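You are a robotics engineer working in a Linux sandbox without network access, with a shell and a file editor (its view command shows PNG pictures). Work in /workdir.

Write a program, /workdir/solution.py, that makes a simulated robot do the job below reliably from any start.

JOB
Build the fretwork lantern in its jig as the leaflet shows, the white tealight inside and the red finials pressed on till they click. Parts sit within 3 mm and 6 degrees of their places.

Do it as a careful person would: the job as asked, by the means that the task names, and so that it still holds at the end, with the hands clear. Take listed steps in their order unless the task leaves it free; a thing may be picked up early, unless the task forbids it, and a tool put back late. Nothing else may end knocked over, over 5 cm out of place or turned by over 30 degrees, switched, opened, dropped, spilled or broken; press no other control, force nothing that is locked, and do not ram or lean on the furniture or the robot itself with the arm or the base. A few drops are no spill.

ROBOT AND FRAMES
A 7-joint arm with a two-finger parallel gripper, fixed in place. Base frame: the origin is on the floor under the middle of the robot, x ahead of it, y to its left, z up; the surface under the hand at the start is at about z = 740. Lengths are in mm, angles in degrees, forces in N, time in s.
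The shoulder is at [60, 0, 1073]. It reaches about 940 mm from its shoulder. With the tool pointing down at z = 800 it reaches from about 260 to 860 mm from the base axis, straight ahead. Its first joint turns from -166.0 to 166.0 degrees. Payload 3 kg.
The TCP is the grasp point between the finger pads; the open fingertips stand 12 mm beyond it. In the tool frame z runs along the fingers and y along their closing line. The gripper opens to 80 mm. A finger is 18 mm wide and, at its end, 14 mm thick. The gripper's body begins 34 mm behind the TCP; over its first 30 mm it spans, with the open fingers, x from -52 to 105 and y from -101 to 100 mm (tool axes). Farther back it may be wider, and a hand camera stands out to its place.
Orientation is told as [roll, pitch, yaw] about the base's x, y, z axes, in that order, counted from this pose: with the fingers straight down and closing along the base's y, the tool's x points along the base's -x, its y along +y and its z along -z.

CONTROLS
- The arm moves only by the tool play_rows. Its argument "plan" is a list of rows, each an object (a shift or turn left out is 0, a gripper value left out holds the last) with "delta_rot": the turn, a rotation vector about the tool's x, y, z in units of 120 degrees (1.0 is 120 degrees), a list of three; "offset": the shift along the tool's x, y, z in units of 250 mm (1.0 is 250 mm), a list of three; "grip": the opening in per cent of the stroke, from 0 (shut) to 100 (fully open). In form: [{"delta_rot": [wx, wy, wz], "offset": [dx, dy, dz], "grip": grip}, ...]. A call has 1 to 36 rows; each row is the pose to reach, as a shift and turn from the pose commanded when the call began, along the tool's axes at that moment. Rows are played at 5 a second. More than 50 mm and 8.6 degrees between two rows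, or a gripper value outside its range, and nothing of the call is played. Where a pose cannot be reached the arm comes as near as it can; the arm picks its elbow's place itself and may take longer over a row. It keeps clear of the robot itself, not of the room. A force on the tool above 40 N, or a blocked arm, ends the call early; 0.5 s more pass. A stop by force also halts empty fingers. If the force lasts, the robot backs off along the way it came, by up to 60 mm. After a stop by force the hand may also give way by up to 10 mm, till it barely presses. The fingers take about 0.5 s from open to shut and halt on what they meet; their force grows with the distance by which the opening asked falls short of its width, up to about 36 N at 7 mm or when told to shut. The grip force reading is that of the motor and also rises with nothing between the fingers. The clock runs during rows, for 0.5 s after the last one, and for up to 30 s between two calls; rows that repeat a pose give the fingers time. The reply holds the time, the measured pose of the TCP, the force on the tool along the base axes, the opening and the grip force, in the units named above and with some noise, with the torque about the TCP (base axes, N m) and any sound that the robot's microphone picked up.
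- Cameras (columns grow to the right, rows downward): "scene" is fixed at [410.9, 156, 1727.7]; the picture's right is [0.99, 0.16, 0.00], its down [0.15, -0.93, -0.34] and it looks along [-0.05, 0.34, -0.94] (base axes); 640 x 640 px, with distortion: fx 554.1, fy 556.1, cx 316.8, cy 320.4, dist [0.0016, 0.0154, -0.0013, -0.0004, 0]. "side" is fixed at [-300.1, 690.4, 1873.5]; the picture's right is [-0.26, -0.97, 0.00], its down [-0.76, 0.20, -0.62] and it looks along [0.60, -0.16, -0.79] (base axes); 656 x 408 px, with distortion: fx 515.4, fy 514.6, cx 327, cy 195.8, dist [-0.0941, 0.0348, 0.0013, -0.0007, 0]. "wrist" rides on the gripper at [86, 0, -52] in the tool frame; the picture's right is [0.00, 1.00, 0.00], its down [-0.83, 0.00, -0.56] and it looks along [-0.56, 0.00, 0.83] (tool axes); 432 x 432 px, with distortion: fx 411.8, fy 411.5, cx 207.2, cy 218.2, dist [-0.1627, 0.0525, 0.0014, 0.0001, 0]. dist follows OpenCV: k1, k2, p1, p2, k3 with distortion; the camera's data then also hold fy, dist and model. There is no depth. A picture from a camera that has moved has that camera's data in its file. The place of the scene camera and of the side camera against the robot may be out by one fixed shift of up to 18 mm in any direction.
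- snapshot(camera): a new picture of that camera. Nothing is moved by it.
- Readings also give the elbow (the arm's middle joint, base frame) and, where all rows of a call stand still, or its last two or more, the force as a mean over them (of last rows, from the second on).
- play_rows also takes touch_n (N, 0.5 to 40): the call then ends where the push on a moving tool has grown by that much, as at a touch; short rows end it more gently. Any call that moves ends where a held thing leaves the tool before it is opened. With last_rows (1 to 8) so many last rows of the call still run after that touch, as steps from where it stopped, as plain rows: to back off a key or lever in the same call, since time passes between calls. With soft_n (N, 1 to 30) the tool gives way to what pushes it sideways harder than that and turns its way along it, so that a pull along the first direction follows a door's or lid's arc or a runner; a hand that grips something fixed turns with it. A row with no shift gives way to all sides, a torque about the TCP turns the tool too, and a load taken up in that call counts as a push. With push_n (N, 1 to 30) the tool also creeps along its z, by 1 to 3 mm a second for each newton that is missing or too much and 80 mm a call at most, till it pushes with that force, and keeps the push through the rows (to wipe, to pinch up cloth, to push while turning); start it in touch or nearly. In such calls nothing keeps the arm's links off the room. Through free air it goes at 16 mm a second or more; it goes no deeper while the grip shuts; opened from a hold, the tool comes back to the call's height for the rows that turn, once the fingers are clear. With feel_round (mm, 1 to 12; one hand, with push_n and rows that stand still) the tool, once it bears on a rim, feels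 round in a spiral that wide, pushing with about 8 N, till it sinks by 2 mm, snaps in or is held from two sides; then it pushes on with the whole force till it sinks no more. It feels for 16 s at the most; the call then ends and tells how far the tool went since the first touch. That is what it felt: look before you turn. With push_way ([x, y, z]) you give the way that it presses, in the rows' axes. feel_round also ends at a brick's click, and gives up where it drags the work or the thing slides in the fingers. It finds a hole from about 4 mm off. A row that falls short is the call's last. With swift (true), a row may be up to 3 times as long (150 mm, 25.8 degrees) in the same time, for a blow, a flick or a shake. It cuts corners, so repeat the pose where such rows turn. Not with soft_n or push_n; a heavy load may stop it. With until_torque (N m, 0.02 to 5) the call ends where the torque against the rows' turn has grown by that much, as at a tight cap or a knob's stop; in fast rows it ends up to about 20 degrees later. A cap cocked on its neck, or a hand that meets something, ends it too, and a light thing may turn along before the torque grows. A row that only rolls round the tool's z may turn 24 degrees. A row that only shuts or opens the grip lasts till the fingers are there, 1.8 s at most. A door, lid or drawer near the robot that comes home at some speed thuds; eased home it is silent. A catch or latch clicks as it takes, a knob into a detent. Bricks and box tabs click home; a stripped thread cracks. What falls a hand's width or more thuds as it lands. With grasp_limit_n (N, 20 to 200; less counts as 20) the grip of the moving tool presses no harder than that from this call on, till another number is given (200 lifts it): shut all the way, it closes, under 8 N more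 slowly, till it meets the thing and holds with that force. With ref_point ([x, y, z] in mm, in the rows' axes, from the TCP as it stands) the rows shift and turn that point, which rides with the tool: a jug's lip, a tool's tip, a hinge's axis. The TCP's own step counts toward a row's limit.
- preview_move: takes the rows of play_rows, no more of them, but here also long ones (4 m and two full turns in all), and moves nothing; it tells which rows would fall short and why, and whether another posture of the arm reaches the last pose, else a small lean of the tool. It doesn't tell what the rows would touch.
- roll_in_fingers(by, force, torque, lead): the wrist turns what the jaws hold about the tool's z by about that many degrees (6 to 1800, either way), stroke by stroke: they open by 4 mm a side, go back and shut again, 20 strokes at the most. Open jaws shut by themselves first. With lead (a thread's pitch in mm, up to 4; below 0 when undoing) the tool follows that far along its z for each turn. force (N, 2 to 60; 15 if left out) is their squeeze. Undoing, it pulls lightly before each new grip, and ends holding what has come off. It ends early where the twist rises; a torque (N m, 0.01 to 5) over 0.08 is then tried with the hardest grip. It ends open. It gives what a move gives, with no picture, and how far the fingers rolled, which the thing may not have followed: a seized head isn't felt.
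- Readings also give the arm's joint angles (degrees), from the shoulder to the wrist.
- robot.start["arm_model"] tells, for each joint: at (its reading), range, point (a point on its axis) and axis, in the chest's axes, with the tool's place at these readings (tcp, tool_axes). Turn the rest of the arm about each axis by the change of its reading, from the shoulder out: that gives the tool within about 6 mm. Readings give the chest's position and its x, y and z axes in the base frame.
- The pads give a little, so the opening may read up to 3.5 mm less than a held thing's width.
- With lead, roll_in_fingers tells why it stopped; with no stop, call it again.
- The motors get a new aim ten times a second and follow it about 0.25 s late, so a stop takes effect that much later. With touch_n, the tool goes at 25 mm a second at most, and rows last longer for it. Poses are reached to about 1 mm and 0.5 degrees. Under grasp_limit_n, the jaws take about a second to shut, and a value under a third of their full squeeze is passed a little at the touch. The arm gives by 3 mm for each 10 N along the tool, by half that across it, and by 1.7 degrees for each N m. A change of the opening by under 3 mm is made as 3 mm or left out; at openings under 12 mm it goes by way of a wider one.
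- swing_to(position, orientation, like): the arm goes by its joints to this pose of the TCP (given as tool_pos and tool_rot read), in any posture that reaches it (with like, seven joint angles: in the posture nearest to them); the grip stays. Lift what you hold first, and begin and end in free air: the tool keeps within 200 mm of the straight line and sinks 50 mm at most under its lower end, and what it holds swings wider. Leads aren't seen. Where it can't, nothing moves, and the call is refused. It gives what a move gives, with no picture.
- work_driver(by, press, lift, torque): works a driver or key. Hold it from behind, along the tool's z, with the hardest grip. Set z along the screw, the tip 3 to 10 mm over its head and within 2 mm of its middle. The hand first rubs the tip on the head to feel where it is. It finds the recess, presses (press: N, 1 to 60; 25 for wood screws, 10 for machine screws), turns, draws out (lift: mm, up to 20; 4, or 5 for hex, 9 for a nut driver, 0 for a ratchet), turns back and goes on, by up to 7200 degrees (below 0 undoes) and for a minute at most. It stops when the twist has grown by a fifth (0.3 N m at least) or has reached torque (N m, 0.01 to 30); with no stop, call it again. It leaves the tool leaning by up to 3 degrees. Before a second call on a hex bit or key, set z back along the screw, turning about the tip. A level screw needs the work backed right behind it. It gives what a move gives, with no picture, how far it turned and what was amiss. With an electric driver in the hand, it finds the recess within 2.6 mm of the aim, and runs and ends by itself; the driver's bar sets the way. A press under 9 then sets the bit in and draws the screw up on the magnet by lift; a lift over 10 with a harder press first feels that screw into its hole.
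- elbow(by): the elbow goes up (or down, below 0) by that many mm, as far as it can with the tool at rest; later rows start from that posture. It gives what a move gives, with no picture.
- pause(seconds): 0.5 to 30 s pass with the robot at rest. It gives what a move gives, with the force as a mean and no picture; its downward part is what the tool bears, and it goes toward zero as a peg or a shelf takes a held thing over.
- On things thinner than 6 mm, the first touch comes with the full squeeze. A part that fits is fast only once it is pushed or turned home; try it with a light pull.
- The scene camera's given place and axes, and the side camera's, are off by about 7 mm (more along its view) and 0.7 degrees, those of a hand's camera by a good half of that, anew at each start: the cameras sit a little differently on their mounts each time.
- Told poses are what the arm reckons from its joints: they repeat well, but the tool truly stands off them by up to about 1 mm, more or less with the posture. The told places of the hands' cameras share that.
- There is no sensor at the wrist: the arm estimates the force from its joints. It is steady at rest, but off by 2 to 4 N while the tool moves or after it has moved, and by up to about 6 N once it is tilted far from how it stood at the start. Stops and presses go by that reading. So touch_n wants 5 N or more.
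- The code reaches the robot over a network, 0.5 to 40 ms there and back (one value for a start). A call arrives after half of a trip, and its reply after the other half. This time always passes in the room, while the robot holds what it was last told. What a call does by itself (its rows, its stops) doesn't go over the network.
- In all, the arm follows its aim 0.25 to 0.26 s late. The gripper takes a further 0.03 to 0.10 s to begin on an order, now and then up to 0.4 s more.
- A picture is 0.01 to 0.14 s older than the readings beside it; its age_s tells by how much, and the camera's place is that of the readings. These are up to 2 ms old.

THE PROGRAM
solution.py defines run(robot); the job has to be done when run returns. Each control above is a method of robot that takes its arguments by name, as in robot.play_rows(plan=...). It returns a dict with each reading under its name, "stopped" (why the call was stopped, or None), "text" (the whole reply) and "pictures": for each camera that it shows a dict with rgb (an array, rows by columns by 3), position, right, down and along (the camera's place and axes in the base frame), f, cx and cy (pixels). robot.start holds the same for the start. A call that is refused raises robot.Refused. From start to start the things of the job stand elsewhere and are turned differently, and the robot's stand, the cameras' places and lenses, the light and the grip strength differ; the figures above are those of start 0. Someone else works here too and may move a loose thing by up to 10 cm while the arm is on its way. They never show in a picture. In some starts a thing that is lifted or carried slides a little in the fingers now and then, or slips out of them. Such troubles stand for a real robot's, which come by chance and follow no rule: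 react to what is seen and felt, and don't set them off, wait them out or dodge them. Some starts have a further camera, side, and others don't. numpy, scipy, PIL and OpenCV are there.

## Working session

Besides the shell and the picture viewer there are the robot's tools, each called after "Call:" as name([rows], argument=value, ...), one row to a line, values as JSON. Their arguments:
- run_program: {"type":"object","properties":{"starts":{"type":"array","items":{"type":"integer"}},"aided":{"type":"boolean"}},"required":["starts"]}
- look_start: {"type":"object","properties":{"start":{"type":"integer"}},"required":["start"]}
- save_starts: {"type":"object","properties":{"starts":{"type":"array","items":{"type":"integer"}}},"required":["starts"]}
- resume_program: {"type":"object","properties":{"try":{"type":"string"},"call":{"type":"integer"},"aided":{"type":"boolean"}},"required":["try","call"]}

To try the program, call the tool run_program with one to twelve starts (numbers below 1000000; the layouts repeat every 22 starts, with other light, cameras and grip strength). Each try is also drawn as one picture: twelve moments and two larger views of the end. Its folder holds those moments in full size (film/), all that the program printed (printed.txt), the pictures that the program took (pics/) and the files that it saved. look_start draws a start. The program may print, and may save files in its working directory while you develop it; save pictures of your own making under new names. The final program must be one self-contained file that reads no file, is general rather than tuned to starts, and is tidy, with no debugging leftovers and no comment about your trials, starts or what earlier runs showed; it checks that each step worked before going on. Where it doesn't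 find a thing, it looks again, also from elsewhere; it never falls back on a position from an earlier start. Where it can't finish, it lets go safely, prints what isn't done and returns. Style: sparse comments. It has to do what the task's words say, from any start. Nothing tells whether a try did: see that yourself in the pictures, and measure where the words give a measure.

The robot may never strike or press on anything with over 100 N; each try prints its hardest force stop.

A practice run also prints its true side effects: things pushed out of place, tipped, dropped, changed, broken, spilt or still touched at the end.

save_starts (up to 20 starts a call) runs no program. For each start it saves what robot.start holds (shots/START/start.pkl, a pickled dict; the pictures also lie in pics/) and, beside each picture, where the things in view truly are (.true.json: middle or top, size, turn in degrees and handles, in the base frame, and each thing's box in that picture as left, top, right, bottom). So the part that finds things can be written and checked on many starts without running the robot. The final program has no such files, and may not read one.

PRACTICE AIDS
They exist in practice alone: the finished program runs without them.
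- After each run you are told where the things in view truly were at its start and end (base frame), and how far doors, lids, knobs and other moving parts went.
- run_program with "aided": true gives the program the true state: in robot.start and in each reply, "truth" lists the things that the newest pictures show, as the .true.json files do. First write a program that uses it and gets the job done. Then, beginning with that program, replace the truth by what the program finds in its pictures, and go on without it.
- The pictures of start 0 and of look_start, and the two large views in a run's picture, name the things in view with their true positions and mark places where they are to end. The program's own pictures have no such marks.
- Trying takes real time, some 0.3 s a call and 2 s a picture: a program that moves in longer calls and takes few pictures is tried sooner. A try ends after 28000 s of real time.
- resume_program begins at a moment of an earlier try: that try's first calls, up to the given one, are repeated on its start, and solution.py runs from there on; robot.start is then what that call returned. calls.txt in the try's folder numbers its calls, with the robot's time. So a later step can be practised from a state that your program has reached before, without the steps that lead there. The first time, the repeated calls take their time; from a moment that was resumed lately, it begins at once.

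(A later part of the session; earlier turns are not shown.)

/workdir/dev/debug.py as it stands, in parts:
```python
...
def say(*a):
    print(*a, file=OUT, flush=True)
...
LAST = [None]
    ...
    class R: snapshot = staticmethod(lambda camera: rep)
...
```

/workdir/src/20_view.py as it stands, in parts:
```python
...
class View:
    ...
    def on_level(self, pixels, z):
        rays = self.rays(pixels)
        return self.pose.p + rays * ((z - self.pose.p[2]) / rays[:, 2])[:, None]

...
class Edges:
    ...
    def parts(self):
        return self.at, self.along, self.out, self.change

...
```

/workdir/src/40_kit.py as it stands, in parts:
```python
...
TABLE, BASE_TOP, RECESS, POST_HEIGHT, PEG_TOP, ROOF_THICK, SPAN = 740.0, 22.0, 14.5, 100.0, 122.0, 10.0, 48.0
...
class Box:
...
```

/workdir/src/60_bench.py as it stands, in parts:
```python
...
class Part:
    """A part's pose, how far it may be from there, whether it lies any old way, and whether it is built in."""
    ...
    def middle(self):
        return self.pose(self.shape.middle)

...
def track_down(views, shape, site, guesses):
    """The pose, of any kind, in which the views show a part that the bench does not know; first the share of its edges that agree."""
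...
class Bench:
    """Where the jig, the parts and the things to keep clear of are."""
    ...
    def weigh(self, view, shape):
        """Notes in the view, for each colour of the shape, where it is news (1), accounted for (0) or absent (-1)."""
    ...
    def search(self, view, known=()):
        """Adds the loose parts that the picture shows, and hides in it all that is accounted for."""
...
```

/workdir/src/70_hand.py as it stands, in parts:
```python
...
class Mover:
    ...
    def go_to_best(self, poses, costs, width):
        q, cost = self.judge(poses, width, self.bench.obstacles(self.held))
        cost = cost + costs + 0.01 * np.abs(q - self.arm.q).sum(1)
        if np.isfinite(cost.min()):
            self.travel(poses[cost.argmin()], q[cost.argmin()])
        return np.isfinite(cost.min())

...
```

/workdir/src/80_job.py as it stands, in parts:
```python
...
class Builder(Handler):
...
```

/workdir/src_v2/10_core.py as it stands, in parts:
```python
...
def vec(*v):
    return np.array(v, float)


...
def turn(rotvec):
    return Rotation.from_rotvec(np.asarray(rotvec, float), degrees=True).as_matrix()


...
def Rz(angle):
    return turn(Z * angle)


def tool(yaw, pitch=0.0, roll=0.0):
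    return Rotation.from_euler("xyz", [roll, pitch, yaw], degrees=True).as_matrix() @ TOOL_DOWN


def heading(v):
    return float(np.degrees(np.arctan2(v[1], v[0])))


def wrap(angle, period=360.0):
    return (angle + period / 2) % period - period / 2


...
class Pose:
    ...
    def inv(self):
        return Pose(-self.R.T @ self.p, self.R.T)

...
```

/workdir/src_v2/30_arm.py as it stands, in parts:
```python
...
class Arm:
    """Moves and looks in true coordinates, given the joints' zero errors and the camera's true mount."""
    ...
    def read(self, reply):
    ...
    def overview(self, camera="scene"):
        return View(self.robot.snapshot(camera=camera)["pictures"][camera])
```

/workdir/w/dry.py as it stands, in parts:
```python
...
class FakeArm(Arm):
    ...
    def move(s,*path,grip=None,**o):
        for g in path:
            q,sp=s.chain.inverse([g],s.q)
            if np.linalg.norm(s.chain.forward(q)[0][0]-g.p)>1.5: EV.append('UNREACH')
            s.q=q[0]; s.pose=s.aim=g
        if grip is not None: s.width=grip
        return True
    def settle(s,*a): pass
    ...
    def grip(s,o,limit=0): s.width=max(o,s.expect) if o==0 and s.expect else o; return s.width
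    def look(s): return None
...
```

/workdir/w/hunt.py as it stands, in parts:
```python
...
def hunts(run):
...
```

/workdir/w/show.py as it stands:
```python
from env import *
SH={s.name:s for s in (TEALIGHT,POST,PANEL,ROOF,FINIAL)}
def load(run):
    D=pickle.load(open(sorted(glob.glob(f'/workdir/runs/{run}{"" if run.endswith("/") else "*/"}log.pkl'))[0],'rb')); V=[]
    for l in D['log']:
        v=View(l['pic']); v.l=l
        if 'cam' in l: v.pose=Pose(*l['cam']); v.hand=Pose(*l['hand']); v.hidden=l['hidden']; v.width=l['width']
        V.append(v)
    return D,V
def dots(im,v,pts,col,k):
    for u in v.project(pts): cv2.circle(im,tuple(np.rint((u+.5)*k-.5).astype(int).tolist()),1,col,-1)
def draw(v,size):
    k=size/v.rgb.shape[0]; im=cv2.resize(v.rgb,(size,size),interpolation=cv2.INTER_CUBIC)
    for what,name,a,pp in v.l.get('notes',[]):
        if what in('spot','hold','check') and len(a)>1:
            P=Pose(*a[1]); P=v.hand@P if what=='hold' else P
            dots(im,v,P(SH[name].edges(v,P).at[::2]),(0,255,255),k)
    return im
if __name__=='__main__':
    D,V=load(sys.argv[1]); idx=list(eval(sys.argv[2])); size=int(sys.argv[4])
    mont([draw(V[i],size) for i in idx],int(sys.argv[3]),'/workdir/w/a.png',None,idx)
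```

Call:
run_program(starts=[1,2,3,5,12,13,14,15,16,17,19,21], aided=true)

```text
start 1: the program ran to its end; ended at 451 s after 358 calls; force stops 0; side effects: none; picture: runs/019_start1/film.png
truly, at the start (base frame, mm): white tealight middle [808.0, -306.0, 748.0], turned 159.0 degrees; lantern roof middle [690.0, -169.0, 755.0], turned -110.0 degrees; grooved post middle [581.0, 210.0, 815.0], turned -90.0 degrees; fretwork panel middle [581.0, 330.0, 794.0], turned -90.0 degrees; grooved post middle [637.0, 210.0, 815.0], turned 0.0 degrees; fretwork panel middle [637.0, 330.0, 794.0], turned -90.0 degrees; grooved post middle [693.0, 210.0, 815.0], turned 0.0 degrees; fretwork panel middle [693.0, 330.0, 794.0], turned -90.0 degrees; grooved post middle [749.0, 210.0, 815.0], turned -90.0 degrees; fretwork panel middle [749.0, 330.0, 794.0], turned -90.0 degrees; red finial middle [524.0, 137.0, 750.0], turned -105.0 degrees; red finial middle [475.0, 81.0, 750.0], turned 159.0 degrees; red finial middle [442.0, -27.0, 750.0], turned 1.0 degrees; red finial middle [527.0, -159.0, 750.0], turned 42.0 degrees; lantern base middle [665.0, 40.0, 751.0], turned -90.0 degrees
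truly, at the end (base frame, mm): white tealight middle [665.0, 40.0, 763.0], turned 168.0 degrees; lantern roof middle [690.0, -169.0, 755.0], turned -110.0 degrees; grooved post middle [617.0, 89.0, 814.0], turned -90.0 degrees; fretwork panel middle [617.0, 41.0, 812.0], turned -90.0 degrees; grooved post middle [715.0, 88.0, 815.0], turned 180.0 degrees; fretwork panel middle [666.0, 75.0, 795.0], turned -90.0 degrees; grooved post middle [617.0, -7.0, 814.0], turned 1.0 degrees; fretwork panel middle [714.0, 41.0, 812.0], turned -91.0 degrees; grooved post middle [713.0, -8.0, 815.0], turned 90.0 degrees; fretwork panel middle [665.0, -8.0, 812.0], turned 179.0 degrees; red finial middle [524.0, 137.0, 750.0], turned -105.0 degrees; red finial middle [475.0, 81.0, 750.0], turned 159.0 degrees; red finial middle [442.0, -27.0, 750.0], turned 1.0 degrees; red finial middle [527.0, -159.0, 750.0], turned 42.0 degrees
TROUBLE set_panels a panel is nowhere to be seen
clock 450.7 real 367

start 2: the program ran to its end; ended at 824 s after 646 calls; force stops 0; side effects: none; picture: runs/019_start2/film.png
truly, at the start (base frame, mm): white tealight middle [711.0, -270.0, 748.0], turned 115.0 degrees; lantern roof middle [517.0, -303.0, 755.0], turned 109.0 degrees; grooved post middle [581.0, 60.0, 815.0], turned -90.0 degrees; fretwork panel middle [581.0, 180.0, 794.0], turned -90.0 degrees; grooved post middle [637.0, 60.0, 815.0], turned 0.0 degrees; fretwork panel middle [637.0, 180.0, 794.0], turned -90.0 degrees; grooved post middle [693.0, 60.0, 815.0], turned 0.0 degrees; fretwork panel middle [693.0, 180.0, 794.0], turned -90.0 degrees; grooved post middle [749.0, 60.0, 815.0], turned -90.0 degrees; fretwork panel middle [749.0, 180.0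, 794.0], turned -90.0 degrees; red finial middle [558.0, -35.0, 750.0], turned -146.0 degrees; red finial middle [760.0, -366.0, 750.0], turned 37.0 degrees; red finial middle [569.0, -442.0, 750.0], turned 141.0 degrees; red finial middle [744.0, -429.0, 750.0], turned -165.0 degrees
truly, at the end (base frame, mm): white tealight middle [665.0, -110.0, 763.0], turned 136.0 degrees; lantern roof middle [665.0, -110.0, 877.0], turned -180.0 degrees; grooved post middle [617.0, -62.0, 814.0], turned -90.0 degrees; fretwork panel middle [665.0, -62.0, 812.0], turned 180.0 degrees; grooved post middle [713.0, -62.0, 814.0], turned -180.0 degrees; fretwork panel middle [618.0, -110.0, 812.0], turned -90.0 degrees; grooved post middle [618.0, -158.0, 814.0], turned 0.0 degrees; fretwork panel middle [714.0, -110.0, 812.0], turned -89.0 degrees; grooved post middle [714.0, -158.0, 814.0], turned 89.0 degrees; fretwork panel middle [666.0, -158.0, 812.0], turned 180.0 degrees; red finial middle [559.0, -102.0, 749.0], turned 138.0 degrees; red finial middle [714.0, -158.0, 885.0], turned -109.0 degrees; red finial middle [618.0, -158.0, 885.0], turned -104.0 degrees; red finial middle [713.0, -62.0, 885.0], turned 30.0 degrees
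TROUBLE set_finials no finial can be reached
clock 823.6 real 554

start 3: the program ran to its end; ended at 387 s after 316 calls; force stops 0; side effects: none; picture: runs/019_start3/film.png
truly, at the start (base frame, mm): white tealight middle [867.0, -153.0, 748.0], turned -66.0 degrees; lantern roof middle [678.0, -155.0, 755.0], turned -176.0 degrees; grooved post middle [581.0, 260.0, 815.0], turned -90.0 degrees; fretwork panel middle [581.0, 380.0, 794.0], turned -90.0 degrees; grooved post middle [637.0, 260.0, 815.0], turned 0.0 degrees; fretwork panel middle [637.0, 380.0, 794.0], turned -90.0 degrees; grooved post middle [693.0, 260.0, 815.0], turned 0.0 degrees; fretwork panel middle [693.0, 380.0, 794.0], turned -90.0 degrees; grooved post middle [749.0, 260.0, 815.0], turned -90.0 degrees; fretwork panel middle [749.0, 380.0, 794.0], turned -90.0 degrees; red finial middle [787.0, -227.0, 750.0], turned 71.0 degrees; red finial middle [522.0, 11.0, 750.0], turned -43.0 degrees; red finial middle [837.0, -256.0, 750.0], turned -172.0 degrees; red finial middle [645.0, -11.0, 750.0], turned -148.0 degrees; lantern base middle [665.0, 90.0, 751.0], turned -90.0 degrees
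truly, at the end (base frame, mm): white tealight middle [665.0, 90.0, 763.0], turned -62.0 degrees; lantern roof middle [678.0, -155.0, 755.0], turned -176.0 degrees; grooved post middle [617.0, 137.0, 814.0], turned -90.0 degrees; fretwork panel middle [581.0, 380.0, 794.0], turned -90.0 degrees; grooved post middle [713.0, 138.0, 814.0], turned 180.0 degrees; fretwork panel middle [637.0, 380.0, 794.0], turned -90.0 degrees; grooved post middle [618.0, 41.0, 814.0], turned 1.0 degrees; fretwork panel middle [763.0, 394.0, 766.0], turned 1.0 degrees; grooved post middle [714.0, 42.0, 814.0], turned 90.0 degrees; fretwork panel middle [666.0, 42.0, 812.0], turned -180.0 degrees; red finial middle [787.0, -227.0, 750.0], turned 71.0 degrees; red finial middle [522.0, 11.0, 750.0], turned -43.0 degrees; red finial middle [837.0, -256.0, 750.0], turned -172.0 degrees; red finial middle [526.0, -65.0, 750.0], turned -3.0 degrees
TROUBLE set_panels the panel lies where it cannot be taken
clock 386.9 real 339

start 5: the program ran to its end; ended at 935 s after 633 calls; force stops 0; side effects: none; picture: runs/019_start5/film.png
truly, at the start (base frame, mm): white tealight middle [699.0, -334.0, 748.0], turned -98.0 degrees; lantern roof middle [512.0, 23.0, 755.0], turned 29.0 degrees; grooved post middle [631.0, 160.0, 815.0], turned -90.0 degrees; fretwork panel middle [631.0, 280.0, 794.0], turned -90.0 degrees; grooved post middle [687.0, 160.0, 815.0], turned 0.0 degrees; fretwork panel middle [687.0, 280.0, 794.0], turned -90.0 degrees; grooved post middle [743.0, 160.0, 815.0], turned 0.0 degrees; fretwork panel middle [743.0, 280.0, 794.0], turned -90.0 degrees; grooved post middle [799.0, 160.0, 815.0], turned -90.0 degrees; fretwork panel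 middle [799.0, 280.0, 794.0], turned -90.0 degrees; red finial middle [804.0, -240.0, 750.0], turned 24.0 degrees; red finial middle [822.0, 102.0, 750.0], turned 177.0 degrees; red finial middle [690.0, -111.0, 750.0], turned -10.0 degrees; red finial middle [889.0, -279.0, 750.0], turned -57.0 degrees
truly, at the end (base frame, mm): white tealight middle [715.0, -10.0, 763.0], turned -57.0 degrees; lantern roof middle [513.0, -71.0, 755.0], turned -109.0 degrees; grooved post middle [667.0, 38.0, 814.0], turned -90.0 degrees; fretwork panel middle [715.0, 38.0, 812.0], turned 180.0 degrees; grooved post middle [763.0, 38.0, 814.0], turned -180.0 degrees; fretwork panel middle [667.0, -11.0, 812.0], turned -90.0 degrees; grooved post middle [667.0, -59.0, 814.0], turned 0.0 degrees; fretwork panel middle [762.0, -10.0, 812.0], turned -90.0 degrees; grooved post middle [763.0, -58.0, 814.0], turned 91.0 degrees; fretwork panel middle [715.0, -58.0, 812.0], turned -179.0 degrees; red finial middle [804.0, -240.0, 750.0], turned 24.0 degrees; red finial middle [531.0, 237.0, 750.0], turned 144.0 degrees; red finial middle [572.0, -214.0, 750.0], turned -123.0 degrees; red finial middle [549.0, -146.0, 750.0], turned 133.0 degrees
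TROUBLE set_roof the finial lies where it cannot be taken
clock 935.4 real 652

start 12: the program ran to its end; ended at 276 s after 197 calls; force stops 0; side effects: none; picture: runs/019_start12/film.png
truly, at the start (base frame, mm): white tealight middle [636.0, -343.0, 748.0], turned 43.0 degrees; lantern roof middle [489.0, -129.0, 755.0], turned 29.0 degrees; grooved post middle [581.0, 160.0, 815.0], turned -90.0 degrees; fretwork panel middle [581.0, 280.0, 794.0], turned -90.0 degrees; grooved post middle [637.0, 160.0, 815.0], turned 0.0 degrees; fretwork panel middle [637.0, 280.0, 794.0], turned -90.0 degrees; grooved post middle [693.0, 160.0, 815.0], turned 0.0 degrees; fretwork panel middle [693.0, 280.0, 794.0], turned -90.0 degrees; grooved post middle [749.0, 160.0, 815.0], turned -90.0 degrees; fretwork panel middle [749.0, 280.0, 794.0], turned -90.0 degrees; red finial middle [542.0, 31.0, 750.0], turned -147.0 degrees; red finial middle [753.0, -123.0, 750.0], turned 35.0 degrees; red finial middle [761.0, -239.0, 750.0], turned 140.0 degrees; red finial middle [897.0, -275.0, 750.0], turned -90.0 degrees
truly, at the end (base frame, mm): white tealight middle [665.0, -10.0, 763.0], turned 61.0 degrees; lantern roof middle [489.0, -129.0, 755.0], turned 29.0 degrees; grooved post middle [581.0, 160.0, 815.0], turned -90.0 degrees; fretwork panel middle [581.0, 280.0, 794.0], turned -90.0 degrees; grooved post middle [637.0, 160.0, 815.0], turned 0.0 degrees; fretwork panel middle [637.0, 280.0, 794.0], turned -90.0 degrees; grooved post middle [693.0, 160.0, 815.0], turned 0.0 degrees; fretwork panel middle [693.0, 280.0, 794.0], turned -90.0 degrees; grooved post middle [813.0, -73.0, 750.0], turned 13.0 degrees; fretwork panel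 middle [749.0, 280.0, 794.0], turned -90.0 degrees; red finial middle [542.0, 31.0, 750.0], turned -147.0 degrees; red finial middle [753.0, -123.0, 750.0], turned 35.0 degrees; red finial middle [761.0, -239.0, 750.0], turned 140.0 degrees; red finial middle [525.0, -249.0, 749.0], turned -27.0 degrees
TROUBLE set_posts the post lies where it cannot be taken
clock 276.3 real 192

start 13: the program ran to its end; ended at 453 s after 378 calls; force stops 0; side effects: none; picture: runs/019_start13/film.png
truly, at the start (base frame, mm): white tealight middle [752.0, -154.0, 748.0], turned 0.0 degrees; lantern roof middle [598.0, -181.0, 755.0], turned 126.0 degrees; grooved post middle [581.0, 210.0, 815.0], turned -90.0 degrees; fretwork panel middle [581.0, 330.0, 794.0], turned -90.0 degrees; grooved post middle [637.0, 210.0, 815.0], turned 0.0 degrees; fretwork panel middle [637.0, 330.0, 794.0], turned -90.0 degrees; grooved post middle [693.0, 210.0, 815.0], turned 0.0 degrees; fretwork panel middle [693.0, 330.0, 794.0], turned -90.0 degrees; grooved post middle [749.0, 210.0, 815.0], turned -90.0 degrees; fretwork panel middle [749.0, 330.0, 794.0], turned -90.0 degrees; red finial middle [564.0, -52.0, 750.0], turned 136.0 degrees; red finial middle [724.0, -229.0, 750.0], turned 15.0 degrees; red finial middle [885.0, -172.0, 750.0], turned 146.0 degrees; red finial middle [786.0, -231.0, 750.0], turned -173.0 degrees
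truly, at the end (base frame, mm): white tealight middle [664.0, 41.0, 763.0], turned 11.0 degrees; lantern roof middle [598.0, -181.0, 755.0], turned 126.0 degrees; grooved post middle [617.0, 88.0, 814.0], turned -91.0 degrees; fretwork panel middle [685.0, 163.0, 764.0], turned -135.0 degrees; grooved post middle [713.0, 89.0, 814.0], turned 180.0 degrees; fretwork panel middle [617.0, 40.0, 812.0], turned -90.0 degrees; grooved post middle [617.0, -8.0, 814.0], turned 0.0 degrees; fretwork panel middle [712.0, 40.0, 812.0], turned -90.0 degrees; grooved post middle [713.0, -8.0, 814.0], turned 90.0 degrees; fretwork panel middle [664.0, -8.0, 812.0], turned -179.0 degrees; red finial middle [564.0, -52.0, 750.0], turned 136.0 degrees; red finial middle [724.0, -229.0, 750.0], turned 15.0 degrees; red finial middle [456.0, -84.0, 750.0], turned -39.0 degrees; red finial middle [786.0, -231.0, 750.0], turned -173.0 degrees
TROUBLE set_panels the panel lies where it cannot be taken
clock 453.0 real 372

start 14: the program ran to its end; ended at 383 s after 303 calls; force stops 0; side effects: none; picture: runs/019_start14/film.png
truly, at the start (base frame, mm): white tealight middle [654.0, -201.0, 748.0], turned 60.0 degrees; lantern roof middle [510.0, -214.0, 755.0], turned 60.0 degrees; grooved post middle [581.0, 160.0, 815.0], turned -90.0 degrees; fretwork panel middle [581.0, 280.0, 794.0], turned -90.0 degrees; grooved post middle [637.0, 160.0, 815.0], turned 0.0 degrees; fretwork panel middle [637.0, 280.0, 794.0], turned -90.0 degrees; grooved post middle [693.0, 160.0, 815.0], turned 0.0 degrees; fretwork panel middle [693.0, 280.0, 794.0], turned -90.0 degrees; grooved post middle [749.0, 160.0, 815.0], turned -90.0 degrees; fretwork panel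 middle [749.0, 280.0, 794.0], turned -90.0 degrees; red finial middle [810.0, -414.0, 750.0], turned 155.0 degrees; red finial middle [890.0, -135.0, 750.0], turned -96.0 degrees; red finial middle [533.0, 64.0, 750.0], turned -172.0 degrees; red finial middle [820.0, -298.0, 750.0], turned 112.0 degrees; lantern base middle [665.0, -10.0, 751.0], turned -90.0 degrees
truly, at the end (base frame, mm): white tealight middle [665.0, -11.0, 763.0], turned 83.0 degrees; lantern roof middle [510.0, -214.0, 755.0], turned 60.0 degrees; grooved post middle [617.0, 37.0, 814.0], turned -90.0 degrees; fretwork panel middle [581.0, 280.0, 794.0], turned -90.0 degrees; grooved post middle [713.0, 40.0, 815.0], turned -180.0 degrees; fretwork panel middle [637.0, 280.0, 794.0], turned -90.0 degrees; grooved post middle [617.0, -58.0, 814.0], turned 0.0 degrees; fretwork panel middle [693.0, 280.0, 794.0], turned -90.0 degrees; grooved post middle [713.0, -59.0, 815.0], turned 90.0 degrees; fretwork panel middle [675.0, -8.0, 795.0], turned 179.0 degrees; red finial middle [426.0, -85.0, 750.0], turned -40.0 degrees; red finial middle [454.0, -10.0, 750.0], turned 179.0 degrees; red finial middle [533.0, 64.0, 750.0], turned -172.0 degrees; red finial middle [820.0, -298.0, 750.0], turned 112.0 degrees
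TROUBLE set_panels the panel lies where it cannot be taken
clock 383.1 real 327

start 15: the program ran to its end; ended at 410 s after 347 calls; force stops 0; side effects: none; picture: runs/019_start15/film.png
truly, at the start (base frame, mm): white tealight middle [682.0, -179.0, 748.0], turned 43.0 degrees; lantern roof middle [483.0, -147.0, 755.0], turned 171.0 degrees; grooved post middle [581.0, 160.0, 815.0], turned -90.0 degrees; fretwork panel middle [581.0, 280.0, 794.0], turned -90.0 degrees; grooved post middle [637.0, 160.0, 815.0], turned 0.0 degrees; fretwork panel middle [637.0, 280.0, 794.0], turned -90.0 degrees; grooved post middle [693.0, 160.0, 815.0], turned 0.0 degrees; fretwork panel middle [693.0, 280.0, 794.0], turned -90.0 degrees; grooved post middle [749.0, 160.0, 815.0], turned -90.0 degrees; fretwork panel middle [749.0, 280.0, 794.0], turned -90.0 degrees; red finial middle [810.0, 221.0, 750.0], turned -119.0 degrees; red finial middle [803.0, -188.0, 750.0], turned 99.0 degrees; red finial middle [649.0, -317.0, 750.0], turned 28.0 degrees; red finial middle [577.0, -251.0, 750.0], turned -111.0 degrees; lantern base middle [665.0, -10.0, 751.0], turned -90.0 degrees
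truly, at the end (base frame, mm): white tealight middle [665.0, -10.0, 763.0], turned 67.0 degrees; lantern roof middle [483.0, -147.0, 755.0], turned 171.0 degrees; grooved post middle [617.0, 39.0, 814.0], turned -90.0 degrees; fretwork panel middle [496.0, 286.0, 742.0], turned -90.0 degrees; grooved post middle [713.0, 38.0, 814.0], turned 179.0 degrees; fretwork panel middle [617.0, -9.0, 812.0], turned -90.0 degrees; grooved post middle [617.0, -58.0, 814.0], turned 0.0 degrees; fretwork panel middle [713.0, -10.0, 812.0], turned -90.0 degrees; grooved post middle [713.0, -58.0, 814.0], turned 90.0 degrees; fretwork panel middle [665.0, -58.0, 812.0], turned 180.0 degrees; red finial middle [810.0, 221.0, 750.0], turned -119.0 degrees; red finial middle [803.0, -188.0, 750.0], turned 99.0 degrees; red finial middle [649.0, -317.0, 750.0], turned 28.0 degrees; red finial middle [577.0, -251.0, 750.0], turned -111.0 degrees
TROUBLE set_panels the panel lies where it cannot be taken
clock 409.7 real 346

start 16: the program ran to its end; ended at 562 s after 425 calls; force stops 0; side effects: none; picture: runs/019_start16/film.png
truly, at the start (base frame, mm): white tealight middle [536.0, 8.0, 748.0], turned 157.0 degrees; lantern roof middle [573.0, -121.0, 755.0], turned 22.0 degrees; grooved post middle [581.0, 260.0, 815.0], turned -90.0 degrees; fretwork panel middle [581.0, 380.0, 794.0], turned -90.0 degrees; grooved post middle [637.0, 260.0, 815.0], turned 0.0 degrees; fretwork panel middle [637.0, 380.0, 794.0], turned -90.0 degrees; grooved post middle [693.0, 260.0, 815.0], turned 0.0 degrees; fretwork panel middle [693.0, 380.0, 794.0], turned -90.0 degrees; grooved post middle [749.0, 260.0, 815.0], turned -90.0 degrees; fretwork panel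 middle [749.0, 380.0, 794.0], turned -90.0 degrees; red finial middle [778.0, -240.0, 750.0], turned 73.0 degrees; red finial middle [802.0, 80.0, 750.0], turned 168.0 degrees; red finial middle [692.0, -38.0, 750.0], turned 135.0 degrees; red finial middle [739.0, -37.0, 750.0], turned 123.0 degrees
truly, at the end (base frame, mm): white tealight middle [665.0, 90.0, 763.0], turned 160.0 degrees; lantern roof middle [573.0, -121.0, 755.0], turned 22.0 degrees; grooved post middle [616.0, 138.0, 814.0], turned -89.0 degrees; fretwork panel middle [617.0, 90.0, 812.0], turned -90.0 degrees; grooved post middle [712.0, 139.0, 814.0], turned -179.0 degrees; fretwork panel middle [597.0, 127.0, 794.0], turned -8.0 degrees; grooved post middle [617.0, 41.0, 814.0], turned 1.0 degrees; fretwork panel middle [713.0, 91.0, 812.0], turned -90.0 degrees; grooved post middle [713.0, 43.0, 814.0], turned 90.0 degrees; fretwork panel middle [666.0, 42.0, 812.0], turned -179.0 degrees; red finial middle [778.0, -240.0, 750.0], turned 73.0 degrees; red finial middle [524.0, 52.0, 750.0], turned 136.0 degrees; red finial middle [692.0, -38.0, 750.0], turned 135.0 degrees; red finial middle [739.0, -37.0, 750.0], turned 123.0 degrees
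TROUBLE set_panels a panel is nowhere to be seen
clock 562.3 real 436

start 17: the program ran to its end; ended at 955 s after 699 calls; force stops 0; side effects: none; picture: runs/019_start17/film.png
truly, at the start (base frame, mm): white tealight middle [631.0, -303.0, 748.0], turned -126.0 degrees; lantern roof middle [473.0, -32.0, 755.0], turned -163.0 degrees; grooved post middle [581.0, 210.0, 815.0], turned -90.0 degrees; fretwork panel middle [581.0, 330.0, 794.0], turned -90.0 degrees; grooved post middle [637.0, 210.0, 815.0], turned 0.0 degrees; fretwork panel middle [637.0, 330.0, 794.0], turned -90.0 degrees; grooved post middle [693.0, 210.0, 815.0], turned 0.0 degrees; fretwork panel middle [693.0, 330.0, 794.0], turned -90.0 degrees; grooved post middle [749.0, 210.0, 815.0], turned -90.0 degrees; fretwork panel middle [749.0, 330.0, 794.0], turned -90.0 degrees; red finial middle [653.0, -123.0, 750.0], turned 36.0 degrees; red finial middle [794.0, -12.0, 750.0], turned 38.0 degrees; red finial middle [789.0, -163.0, 750.0], turned 76.0 degrees; red finial middle [877.0, -279.0, 750.0], turned -34.0 degrees; lantern base middle [665.0, 40.0, 751.0], turned -90.0 degrees
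truly, at the end (base frame, mm): white tealight middle [664.0, 40.0, 763.0], turned -108.0 degrees; lantern roof middle [665.0, 40.0, 877.0], turned -90.0 degrees; grooved post middle [617.0, 88.0, 815.0], turned -90.0 degrees; fretwork panel middle [666.0, 89.0, 812.0], turned 180.0 degrees; grooved post middle [713.0, 88.0, 814.0], turned 180.0 degrees; fretwork panel middle [617.0, 41.0, 812.0], turned -90.0 degrees; grooved post middle [617.0, -8.0, 814.0], turned 0.0 degrees; fretwork panel middle [713.0, 40.0, 812.0], turned -90.0 degrees; grooved post middle [713.0, -8.0, 815.0], turned 90.0 degrees; fretwork panel middle [665.0, -8.0, 812.0], turned 180.0 degrees; red finial middle [713.0, -8.0, 885.0], turned -110.0 degrees; red finial middle [617.0, -8.0, 885.0], turned -60.0 degrees; red finial middle [713.0, 88.0, 885.0], turned 70.0 degrees; red finial middle [618.0, 88.0, 885.0], turned 136.0 degrees
clock 955.5 real 615

start 19: the program ran to its end; ended at 401 s after 312 calls; force stops 0; side effects: none; picture: runs/019_start19/film.png
truly, at the start (base frame, mm): white tealight middle [697.0, 468.0, 748.0], turned -148.0 degrees; lantern roof middle [396.0, 355.0, 755.0], turned 93.0 degrees; grooved post middle [298.0, 595.0, 815.0], turned -45.0 degrees; fretwork panel middle [213.0, 680.0, 794.0], turned -45.0 degrees; grooved post middle [337.0, 634.0, 815.0], turned 45.0 degrees; fretwork panel middle [252.0, 719.0, 794.0], turned -45.0 degrees; grooved post middle [377.0, 674.0, 815.0], turned 45.0 degrees; fretwork panel middle [292.0, 759.0, 794.0], turned -45.0 degrees; grooved post middle [416.0, 713.0, 815.0], turned -45.0 degrees; fretwork panel middle [332.0, 798.0, 794.0], turned -45.0 degrees; red finial middle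 [605.0, 484.0, 750.0], turned 174.0 degrees; red finial middle [488.0, 699.0, 750.0], turned 10.0 degrees; red finial middle [587.0, 577.0, 750.0], turned 93.0 degrees; red finial middle [586.0, 266.0, 750.0], turned -124.0 degrees
truly, at the end (base frame, mm): white tealight middle [476.0, 534.0, 763.0], turned -126.0 degrees; lantern roof middle [396.0, 355.0, 755.0], turned 93.0 degrees; grooved post middle [409.0, 534.0, 814.0], turned -45.0 degrees; fretwork panel middle [213.0, 680.0, 794.0], turned -45.0 degrees; grooved post middle [477.0, 602.0, 814.0], turned -135.0 degrees; fretwork panel middle [252.0, 719.0, 794.0], turned -45.0 degrees; grooved post middle [477.0, 466.0, 814.0], turned 45.0 degrees; fretwork panel middle [292.0, 759.0, 794.0], turned -45.0 degrees; grooved post middle [544.0, 534.0, 814.0], turned 135.0 degrees; fretwork panel middle [586.0, 606.0, 742.0], turned -137.0 degrees; red finial middle [605.0, 484.0, 750.0], turned 174.0 degrees; red finial middle [133.0, 528.0, 750.0], turned -144.0 degrees; red finial middle [272.0, 437.0, 750.0], turned 24.0 degrees; red finial middle [586.0, 266.0, 750.0], turned -124.0 degrees
TROUBLE set_panels the panel lies where it cannot be taken
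clock 400.6 real 340

start 21: the program ran to its end; ended at 478 s after 382 calls; force stops 0; side effects: none; picture: runs/019_start21/film.png
truly, at the start (base frame, mm): white tealight middle [284.0, -530.0, 748.0], turned 150.0 degrees; lantern roof middle [332.0, -683.0, 755.0], turned -124.0 degrees; grooved post middle [489.0, -333.0, 815.0], turned -135.0 degrees; fretwork panel middle [573.0, -248.0, 794.0], turned -135.0 degrees; grooved post middle [528.0, -373.0, 815.0], turned -45.0 degrees; fretwork panel middle [613.0, -288.0, 794.0], turned -135.0 degrees; grooved post middle [568.0, -412.0, 815.0], turned -45.0 degrees; fretwork panel middle [653.0, -327.0, 794.0], turned -135.0 degrees; grooved post middle [607.0, -452.0, 815.0], turned -135.0 degrees; fretwork panel middle [692.0, -367.0, 794.0], turned -135.0 degrees; red finial middle [133.0, -769.0, 750.0], turned 18.0 degrees; red finial middle [222.0, -638.0, 750.0], turned 12.0 degrees; red finial middle [182.0, -524.0, 750.0], turned 138.0 degrees; red finial middle [250.0, -811.0, 750.0], turned 56.0 degrees; lantern base middle [428.0, -513.0, 751.0], turned -135.0 degrees; leaflet middle [662.0, -637.0, 873.0], turned -138.0 degrees
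truly, at the end (base frame, mm): white tealight middle [428.0, -513.0, 763.0], turned 155.0 degrees; lantern roof middle [332.0, -683.0, 755.0], turned -124.0 degrees; grooved post middle [428.0, -445.0, 814.0], turned -135.0 degrees; fretwork panel middle [531.0, -197.0, 755.0], turned -135.0 degrees; grooved post middle [496.0, -513.0, 814.0], turned 134.0 degrees; fretwork panel middle [394.0, -478.0, 812.0], turned -135.0 degrees; grooved post middle [360.0, -513.0, 814.0], turned -45.0 degrees; fretwork panel middle [461.0, -547.0, 812.0], turned -135.0 degrees; grooved post middle [428.0, -581.0, 814.0], turned 45.0 degrees; fretwork panel middle [393.0, -547.0, 812.0], turned 135.0 degrees; red finial middle [133.0, -769.0, 750.0], turned 18.0 degrees; red finial middle [222.0, -638.0, 750.0], turned 12.0 degrees; red finial middle [182.0, -524.0, 750.0], turned 138.0 degrees; red finial middle [250.0, -811.0, 750.0], turned 56.0 degrees
TROUBLE set_panels the panel lies where it cannot be taken
clock 478.2 real 394
```

```bash
cd /workdir; for s in 1 3 13 14 15 16 19 21 12; do echo "=== $s"; grep -E "DROP|FOUND|looked for|MISHAP|Trace|Error" runs/019_start$s/notes.txt | grep -v "lies where\|dropped (dev" | sed 's/ z [0-9.]* F .*//' | cut -c1-120 | head -12; done
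```

```text
=== 1
DROP panel 0.78 at [-47.89   0.69 274.77]
 305.0 #65 looked for  panel 0.45714285714285713 [-34.1   28.36  -3.67] [0.   1.   0.05]
 331.2 #69 looked for  panel 0.4024767801857585 [-35.13  34.55   2.86] [ 0.08 -0.02  1.  ]
=== 3
DROP panel 0.5 at [ 58.01 131.89 275.36]
 303.0 #62 looked for  panel 0.98 [ 97.43 303.89  28.6 ] [-0.01  1.   -0.03]
 328.7 #66 looked for  panel 0.9796334012219959 [ 97.97 304.3   27.14] [-0.01  1.   -0.  ]
   FOUND err [-0.33  0.11 -1.91] tilt 90 90.1
=== 13
DROP panel 0.55 at [-20.27 145.35 273.27]
 371.8 #74 looked for  panel 0.9192708333333334 [ 19.75 122.77  24.5 ] [ 0.71 -0.7  -0.  ]
 398.1 #78 looked for  panel 0.8964252978918423 [ 19.72 122.58  24.28] [ 0.71 -0.7  -0.  ]
   FOUND err [0.61 0.56 0.39] tilt 90 90.2
=== 14
DROP panel 0.86 at [ -0.63 -48.52 263.54]
 302.3 #59 looked for  panel 0.9525423728813559 [10.18  2.06 55.47] [0.02 0.77 0.63]
 326.8 #63 looked for  panel 0.9390986601705238 [10.06  1.91 55.45] [0.02 0.77 0.63]
   FOUND err [-0.15  0.18 -0.37] tilt 50 50.6
=== 15
DROP panel 0.31 at [-66.01 255.58 274.09]
 331.0 #71 looked for  panel 1.0 [-168.9   296.21    2.83] [-1.  0. -0.]
 356.6 #75 looked for  panel 0.9211045364891519 [-169.01  296.23    2.59] [-1. -0.  0.]
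   FOUND err [-0.67 -0.21 -0.96] tilt 90 89.9
=== 16
DROP panel 0.15 at [ 27.17 288.95 251.31]
 294.0 #62 looked for  panel 0.9098360655737705 [ 27.59 291.99  63.75] [0.   0.27 0.96]
 320.2 #66 looked for  panel 0.9314456035767511 [ 27.64 291.99  63.37] [0.   0.27 0.96]
   FOUND err [ 0.67 -0.23  0.92] tilt 16 15.9
DROP panel 0.88 at [-47.52   0.01 257.96]
 431.9 #85 looked for  panel 0.0 [-32.89 288.67  37.37] [ 0.26  0.   -0.97]
 458.2 #89 looked for  panel 0.26666666666666666 [ 25.11  -4.78 -17.62] [-0.29  0.9   0.32]
=== 19
DROP panel 0.61 at [ 58.02  48.04 265.87]
 318.4 #59 looked for  panel 0.967741935483871 [127.9  -25.44   2.74] [-0.04 -1.    0.01]
 344.8 #63 looked for  panel 0.9583333333333334 [127.9  -25.36   2.41] [-0.04 -1.    0.  ]
   FOUND err [-0.57  1.68 -0.39] tilt 90 89.9
=== 21
 208.0 #48 MISHAP  the panel slipped in the fingers
 231.9 #53 looked for  panel 0.9491525423728814 [ 82.11 289.34  54.12] [-0.04 -0.    1.  ]
 257.7 #57 looked for  panel 0.9724409448818898 [ 82.4  289.11  53.95] [-0.04 -0.    1.  ]
   FOUND err [-0.35 -0.73  0.82] tilt 3 2.5
DROP panel 0.3 at [-63.85 257.33 254.75]
 404.5 #83 looked for  panel 0.9918918918918919 [-150.33  295.58   16.03] [-0.96 -0.   -0.28]
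 430.4 #87 looked for  panel 0.9245810055865922 [-150.11  295.6    15.67] [-0.96 -0.   -0.27]
   FOUND err [ 0.73 -0.48  0.1 ] tilt 105 105.9
=== 12
 161.2 #27 MISHAP  the held thing left the tool; the commanded pose is now the measured one
 190.7 #32 looked for  post 0.928082191780822 [147.26 -61.06  10.55] [ 0.33 -0.94  0.  ]
 216.7 #36 looked for  post 0.8891402714932126 [147.07 -61.02  10.52] [ 0.33 -0.94  0.  ]
   FOUND err [ 0.68 -2.4  -0.65] tilt 90 89.9
```

```bash
cd /workdir && for s in 2 5 17; do echo "=== $s"; grep -E "DROP|FOUND|looked for|MISHAP|Trace|Error" runs/019_start$s/notes.txt | grep -v "lies where\|dropped (dev" | sed 's/ z [0-9.]* F .*//' | cut -c1-120 | head -24; done
```

```text
=== 2
DROP roof 0.63 at [-37.38 -66.39 196.5 ]
 393.5 #81 looked for  roof 0.24686192468619247 [   3.71 -113.14   -0.49] [ 0.16 -0.45  0.88]
 418.1 #85 looked for  roof 0.7741477272727273 [-22.23 -97.16  56.18] [-0.01 -0.82  0.57]
   FOUND err [-0.9  -8.31  6.39] tilt 55 55.0
DROP finial 0.35 at [-134.93   14.94  164.79]
DROP finial 0.19 at [  80.49 -317.63  297.65]
DROP finial 0.07 at [-177.54   23.1    75.35]
 783.2 #143 MISHAP  no finial can be reached
 793.1 #146 MISHAP  no finial can be reached
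 801.4 #149 MISHAP  no finial can be reached
 809.8 #152 MISHAP  no finial can be reached
 818.2 #155 MISHAP  no finial can be reached
=== 5
DROP finial 0.87 at [-210.61 -159.82   80.87]
DROP finial 0.73 at [-212.25  244.49  185.41]
DROP roof 0.63 at [-56.63  13.92 203.14]
 475.6 #98 looked for  finial 0.4444444444444444 [-170.37 -138.27    3.64] [ 0.02 -0.78  0.62]
 499.0 #102 looked for  finial 0.3953488372093023 [-169.23 -138.55    6.21] [-0.05 -0.71  0.71]
 516.2 #104 MISHAP  the roof is not where it was
 544.7 #109 looked for  roof 0.7644683714670256 [-202.73  -60.93   24.18] [-0.   -0.01  1.  ]
 569.4 #113 looked for  roof 0.7562776957163959 [-202.61  -61.27   24.44] [-0.   -0.01  1.  ]
   FOUND err [ 0.63  0.36 -9.78] tilt 180 0.5
 597.8 #116 looked for  finial 0.8333333333333334 [-169.11 -137.7     9.03] [-0.32 -0.51  0.8 ]
 623.3 #120 looked for  finial 0.6 [-169.23 -137.57    9.24] [-0.2  -0.68  0.71]
   FOUND err [3.22 1.64 0.42] tilt 90 45.1
 641.8 #121 MISHAP  the roof is not between the fingers
 670.5 #126 looked for  roof 0.7641509433962265 [-202.7   -61.01   24.05] [-0.   -0.01  1.  ]
 693.9 #130 looked for  roof 0.7279448003942829 [-202.77  -61.25   24.41] [-0.   -0.01  1.  ]
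   FOUND err [ 0.79  0.34 -9.76] tilt 180 0.5
 728.9 #135 looked for  roof 0.7821917808219178 [-202.59  -61.25   24.37] [-0.   -0.01  1.  ]
 753.8 #139 looked for  roof 0.7556109725685786 [-202.61  -61.48   24.65] [-0.   -0.01  1.  ]
   FOUND err [  0.63   0.56 -10.  ] tilt 180 0.9
 788.9 #144 looked for  roof 0.822972972972973 [-202.7   -61.43   24.24] [ 0.   -0.02  1.  ]
 812.4 #148 looked for  roof 0.7424317617866005 [-202.64  -61.47   24.68] [ 0.   -0.01  1.  ]
   FOUND err [  0.66   0.56 -10.02] tilt 180 0.8
 845.2 #153 looked for  roof 0.8126684636118598 [-202.75  -61.38   24.41] [-0.   -0.02  1.  ]
 868.3 #157 looked for  roof 0.7682382133995037 [-202.57  -61.66   24.44] [-0.   -0.02  1.  ]
=== 17
DROP finial 0.35 at [ 138.61 -342.17   56.95]
DROP roof 0.58 at [-67.79 -35.12 202.23]
 440.6 #90 looked for  finial 0.25 [-34.51  45.05  62.04] [ 0.99 -0.12  0.04]
 464.8 #94 looked for  finial 0.18 [-34.45  45.24  61.7 ] [ 0.99 -0.12  0.04]
 479.2 #96 MISHAP  the roof is not where it was
 513.3 #101 looked for  roof 0.819672131147541 [  15.71 -171.94   17.48] [0.05 0.19 0.98]
 538.5 #105 looked for  roof 0.7885771543086172 [  16.1  -172.     17.09] [0.05 0.18 0.98]
   FOUND err [0.46 1.95 9.7 ] tilt 11 11.0
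 567.0 #108 looked for  finial 0 None None
DROP finial 0.23 at [-134.79 -216.69  174.22]
DROP finial 0.65 at [ -97.44 -242.45   41.93]
```

```bash
cd /workdir && cat > w/slips.py <<'EOF'
import glob,re,collections
tot=collections.Counter(); ev=[]
for f in sorted(glob.glob('/workdir/runs/*/notes.txt')):
    run=f.split('/')[-2]; last=None; n=0; dropped=False
    for l in open(f):
        m=re.match(r'\s*([\d.]+) #\d+ grip (\w+)',l)
        if m: last=(float(m[1]),m[2]); n+=1; tot[m[2]]+=1; dropped=False; seen=False
        if l.startswith('DROP'): dropped=True
        m=re.match(r'\s*([\d.]+) .*(slipped|left the tool|askew|does not go in)',l)
        if m and last and not dropped and not seen:
            seen=True; ev.append((run,n,last[1],round(float(m[1])-last[0],1),m[2]))
for e in ev: print(*e)
print(tot)
EOF
python3 w/slips.py
```

```text
011_start6 3 post 1.1 slipped
014_start6 3 post 1.1 slipped
015_start11 9 panel 1.1 left the tool
015_start11 13 finial 2.9 left the tool
015_start11 15 finial 6.8 left the tool
015_start13 12 finial 11.3 askew
015_start13 13 finial 11.3 askew
015_start13 14 finial 11.3 askew
015_start13 15 finial 11.4 askew
015_start13 16 finial 11.4 askew
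015_start2 17 finial 21.1 askew
015_start6 14 finial 4.4 left the tool
015_start8 1 tealight 3.3 left the tool
015_start8 9 panel 1.2 left the tool
015_start9 3 post 4.8 left the tool
017_start4 3 post 1.3 left the tool
018_start0 11 post 1.1 slipped
019_start12 3 post 5.5 left the tool
019_start21 6 panel 1.2 left the tool
Counter({'post': 220, 'finial': 164, 'panel': 127, 'tealight': 65, 'roof': 25})
```

```bash
cd /workdir && cat > w/mkres.py <<'EOF'
# usage: mkres.py run/ hunt_index  -> dev/res.py (resumed(robot) gives a Builder), prints the call number
from hunt import *
import re
run,k=sys.argv[1],int(sys.argv[2])
b,shape,views,t,i=hunts(run)[k]
v=views[-1]; m=v.hand.inv()@v.pose
l=[l for l in open(f'/workdir/runs/{run}notes.txt') if l.startswith('mount')][0]
je=[float(x) for x in re.search(r'je \[(.*?)\]',l)[1].split()]
P=lambda a:f'Pose({a.p.tolist()},{a.R.tolist()})'
s=f'''
def resumed(robot):
    st = dict(robot.start); st['arm_model'] = {pickle.load(open(f"/workdir/shots/{int(run.split('start')[1][:-1])%22}/start.pkl","rb"))["arm_model"]!r} if 'arm_model' not in st else st['arm_model']
    b = Builder.__new__(Builder); B[0] = b; robot.start.update(arm_model=st['arm_model'])
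    b.arm = Arm(robot); b.held = b.hold = b.busy = b.grasp = b.gripped = b.source = None
    b.arm.mount, b.arm.joint_error = {P(m)}, np.array({je}); b.arm.read(b.arm.reply); b.arm.aim = b.arm.pose
    b.bench = Bench({P(b.site)}, {P(b.eye)}, {P(b.leaflet)}); b.bench.base = {P(b.base)}
    b.bench.others = [{",".join(f"Box(-vec(*{o.half.tolist()}),{o.half.tolist()},{P(o.pose)})" for o in b.others)}]
    b.bearing = {heading(views[0].on_level(views[0].centre,TABLE)[0])}
'''
for p in b.parts: s+=f'    b.bench.parts.append(Part({p.shape.name.upper()}, {P(p.pose)}, {p.slack})); b.bench.parts[-1].built = {p.built}\n'
for u in views: b.weigh(u,shape)
share,pose=track_down(views[:4],shape,b.site,[]); share,pose=track_down(views,shape,b.site,[pose])
s+=f'    return b, Part({shape.name.upper()}, {P(pose)}, 1.0, True)\n'
open('/workdir/dev/res.py','w').write(s)
c=views[0].l['clock']; print('clock',c, b.site.inv()(pose(shape.middle)), b.site.R.T@pose.R)
for l in open(f'/workdir/runs/{run}calls.txt'):
    mm=re.search(r'([\d.]+) s',l)
    if mm and abs(float(mm[1])-c)<1.5: print(l.strip()[:150])
EOF
head -3 runs/019_start15/calls.txt | cut -c1-200; python3 w/mkres.py 019_start15/ 0; cat dev/e7.py | head -30
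```

```text
1 1.0 s play_rows
2 3.6 s swing_to
3 5.3 s play_rows
clock 313.4 [-169.01  296.23    2.59] [[-0.   -0.   -1.  ]
 [ 1.   -0.03 -0.  ]
 [-0.03 -1.    0.  ]]
277 312.5 s swing_to
278 313.4 s play_rows
279 313.4 s snapshot
def _run(robot):
    b = Builder(robot); b.begin(); arm = b.arm; rng = np.random.default_rng(int(abs(robot.start['tool_pos'][0] * 10)))
    def tilt(part):
        arm.look(); t = _truth(part, part.middle); LOG.pop(); return t
    n = 0
    for rnd in range(3):
      for part in b.bench.waiting(FINIAL):
        for k in range(4):
            if n >= 26: return
            zc, pitch, mode, off, low = rng.choice([11, 11, 9, 7]), rng.choice([40, 45, 32]), rng.choice(['fast', 'fast', 'steps', 'limit']), rng.choice([0, 0.7, -0.7, 1.5, -1.5]), rng.choice([8.5, 8.5, 9.3])
            def way():
                g = Grasp(over(part.pose([0, 0, zc]), heading(part.pose.R[:, 2]), pitch, part.pose.p[2] - low), 19.5, 5, 0); return g
            r = b.rank([way()], b.bench.obstacles(part))
            if not r: break
            try:
                b.travel(r[0][1].pose + 65 * Z, r[0][2]); arm.grip(44); b.spot(part, arm.look()); t0 = _truth(part, part.middle); LOG.pop()
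                g = way()
                if not b.rank([g], b.bench.obstacles(part)): break
                pose = g.pose + off * g.pose.R[:, 1]
                arm.move(pose + 65 * Z, grip=g.opening, rest=1)
                if not arm.move(pose, step=5, touch_n=7): arm.move(pose + 65 * Z); continue
                arm.settle(pose)
                if mode == 'steps':
                    for w in (26, 23, 20, 17): arm.play([arm.aim], w)
                w = arm.grip(0, 20 if mode == 'limit' else 200)
                t1 = tilt(part); c = arm.pose.inv()(t0['centre'])
                arm.grip(30); arm.move(pose + 65 * Z, step=20); t2 = tilt(part); n += 1
                say('TRIAL', zc, pitch, mode, off, low, 'y', round(c[1], 1), 'w', w, 'tilts', t0['tilt'], t1['tilt'], t2['tilt'], 'z', t0['centre'][2], t1['centre'][2], t2['centre'][2], 'ax', round(heading(part.pose.R[:, 2])))
            except Mishap as e:
                say('MISHAP', e); b.survey(); break
```

```bash
cd /workdir && cat > dev/f1.py <<'EOF'
def _run(robot):
    b, part = resumed(robot); arm, site = b.arm, b.bench.site
    def tell(what):
        arm.overview() if what[0] == '!' else arm.look()
        t = min([x for x in LAST[0] if 'panel' in x['name']], key=lambda x: np.linalg.norm(np.array(x['centre']) - arm.pose.p), default=None)
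        say(what, 'tcp', site.inv()(arm.pose.p).round(1), 'F', site.R.T @ arm.force, 'w', arm.width, t and (site.inv()(t['centre']).round(1), t['tilt'], round(wrap(t['yaw'] - site.yaw))), arm.stopped and arm.stopped[:40])
    arm.grip(44)
    mid = part.middle.copy(); mid[2] = b.bench.table + 4
    b.go_to_best([Pose(mid + 32 * Z, tool(site.yaw + y)) for y in (0, 180)], 0, 44); top = arm.aim
    tell('above')
    arm.move(top + -26 * Z, step=2, touch_n=6); tell('touch'); t0 = arm.pose
    def drag(*path):
        arm.move(*path, step=12, push_n=8); arm.aim = arm.pose
    drag(t0 + site.R @ vec(-40, -60, 0)); tell('dragged')
    drag(Pose(arm.pose.p, Rz(60) @ arm.pose.R)); tell('turned')
    drag(t0); tell('back')
    arm.move(arm.pose + 40 * Z); arm.grip(20); tell('lifted')
    foot, n, L, w = site([-110, 296, 0]), -site.R[:, 0], 99.5, 20
    def at(theta, roll, R0, r):
        R = turn(np.cross(Z, n) * roll) @ R0; s, c = np.sin(np.radians(theta)), np.cos(np.radians(theta))
        tip = vec(0, -np.sign(R0[:, 1] @ n) * (w / 2 + 14), 12)
        return Pose(foot + n * (2.5 * s + r * c) + Z * (r * s + 1.3 * c) - R @ tip, R)
    b.go_to_best([at(0, 0, tool(site.yaw + y), L + 25) + 30 * Z for y in (90, -90)], 0, w); R0 = arm.aim.R
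    arm.move(at(0, 0, R0, L + 25), step=5, touch_n=7); arm.settle(at(0, 0, R0, L + 25)); tell('down')
    arm.move(at(0, 0, R0, L - 8), step=2, touch_n=7); tell('pushed')
    r = L + (arm.pose.p - at(0, 0, R0, L).p) @ n; say('r', r); r -= 1.2
    roll = lambda t: np.interp(t, (20, 80), (0, 35))
    for t in range(10, 81, 10):
        arm.move(*[at(u, roll(u), R0, r) for u in (t - 7.5, t - 5, t - 2.5, t)]); tell(f'theta {t}')
    for d in (3, 6, 9):
        arm.move(at(80, 35, R0, r + d), step=1); tell(f'out {d}')
    b.last = arm.pose
EOF
./mk dev/res.py dev/f1.py
```

```text
1608 solution.py
```

Call:
resume_program(try="runs/019_start15", call=279, aided=true)

```text
start 15: the program ran to its end; ended at 350 s after 43 calls; force stops 2, the hardest at 40 N; side effects: none; picture: runs/020_start15/film.png
truly, at the start (base frame, mm): white tealight middle [682.0, -179.0, 748.0], turned 43.0 degrees; lantern roof middle [483.0, -147.0, 755.0], turned 171.0 degrees; grooved post middle [581.0, 160.0, 815.0], turned -90.0 degrees; fretwork panel middle [581.0, 280.0, 794.0], turned -90.0 degrees; grooved post middle [637.0, 160.0, 815.0], turned 0.0 degrees; fretwork panel middle [637.0, 280.0, 794.0], turned -90.0 degrees; grooved post middle [693.0, 160.0, 815.0], turned 0.0 degrees; fretwork panel middle [693.0, 280.0, 794.0], turned -90.0 degrees; grooved post middle [749.0, 160.0, 815.0], turned -90.0 degrees; fretwork panel middle [749.0, 280.0, 794.0], turned -90.0 degrees; red finial middle [810.0, 221.0, 750.0], turned -119.0 degrees; red finial middle [803.0, -188.0, 750.0], turned 99.0 degrees; red finial middle [649.0, -317.0, 750.0], turned 28.0 degrees; red finial middle [577.0, -251.0, 750.0], turned -111.0 degrees; lantern base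 middle [665.0, -10.0, 751.0], turned -90.0 degrees
truly, at the end (base frame, mm): white tealight middle [665.0, -10.0, 763.0], turned 67.0 degrees; lantern roof middle [483.0, -147.0, 755.0], turned 171.0 degrees; grooved post middle [617.0, 39.0, 814.0], turned -90.0 degrees; fretwork panel middle [500.0, 278.0, 742.0], turned -90.0 degrees; grooved post middle [713.0, 38.0, 814.0], turned 179.0 degrees; fretwork panel middle [617.0, -9.0, 812.0], turned -90.0 degrees; grooved post middle [617.0, -58.0, 814.0], turned 0.0 degrees; fretwork panel middle [713.0, -10.0, 812.0], turned -90.0 degrees; grooved post middle [713.0, -58.0, 814.0], turned 90.0 degrees; fretwork panel middle [665.0, -58.0, 812.0], turned 180.0 degrees; red finial middle [810.0, 221.0, 750.0], turned -119.0 degrees; red finial middle [803.0, -188.0, 750.0], turned 99.0 degrees; red finial middle [649.0, -317.0, 750.0], turned 28.0 degrees; red finial middle [577.0, -251.0, 750.0], turned -111.0 degrees; lantern base middle [665.0, -10.0, 751.0], turned -90.0 degrees
clock 349.6 real 148
```

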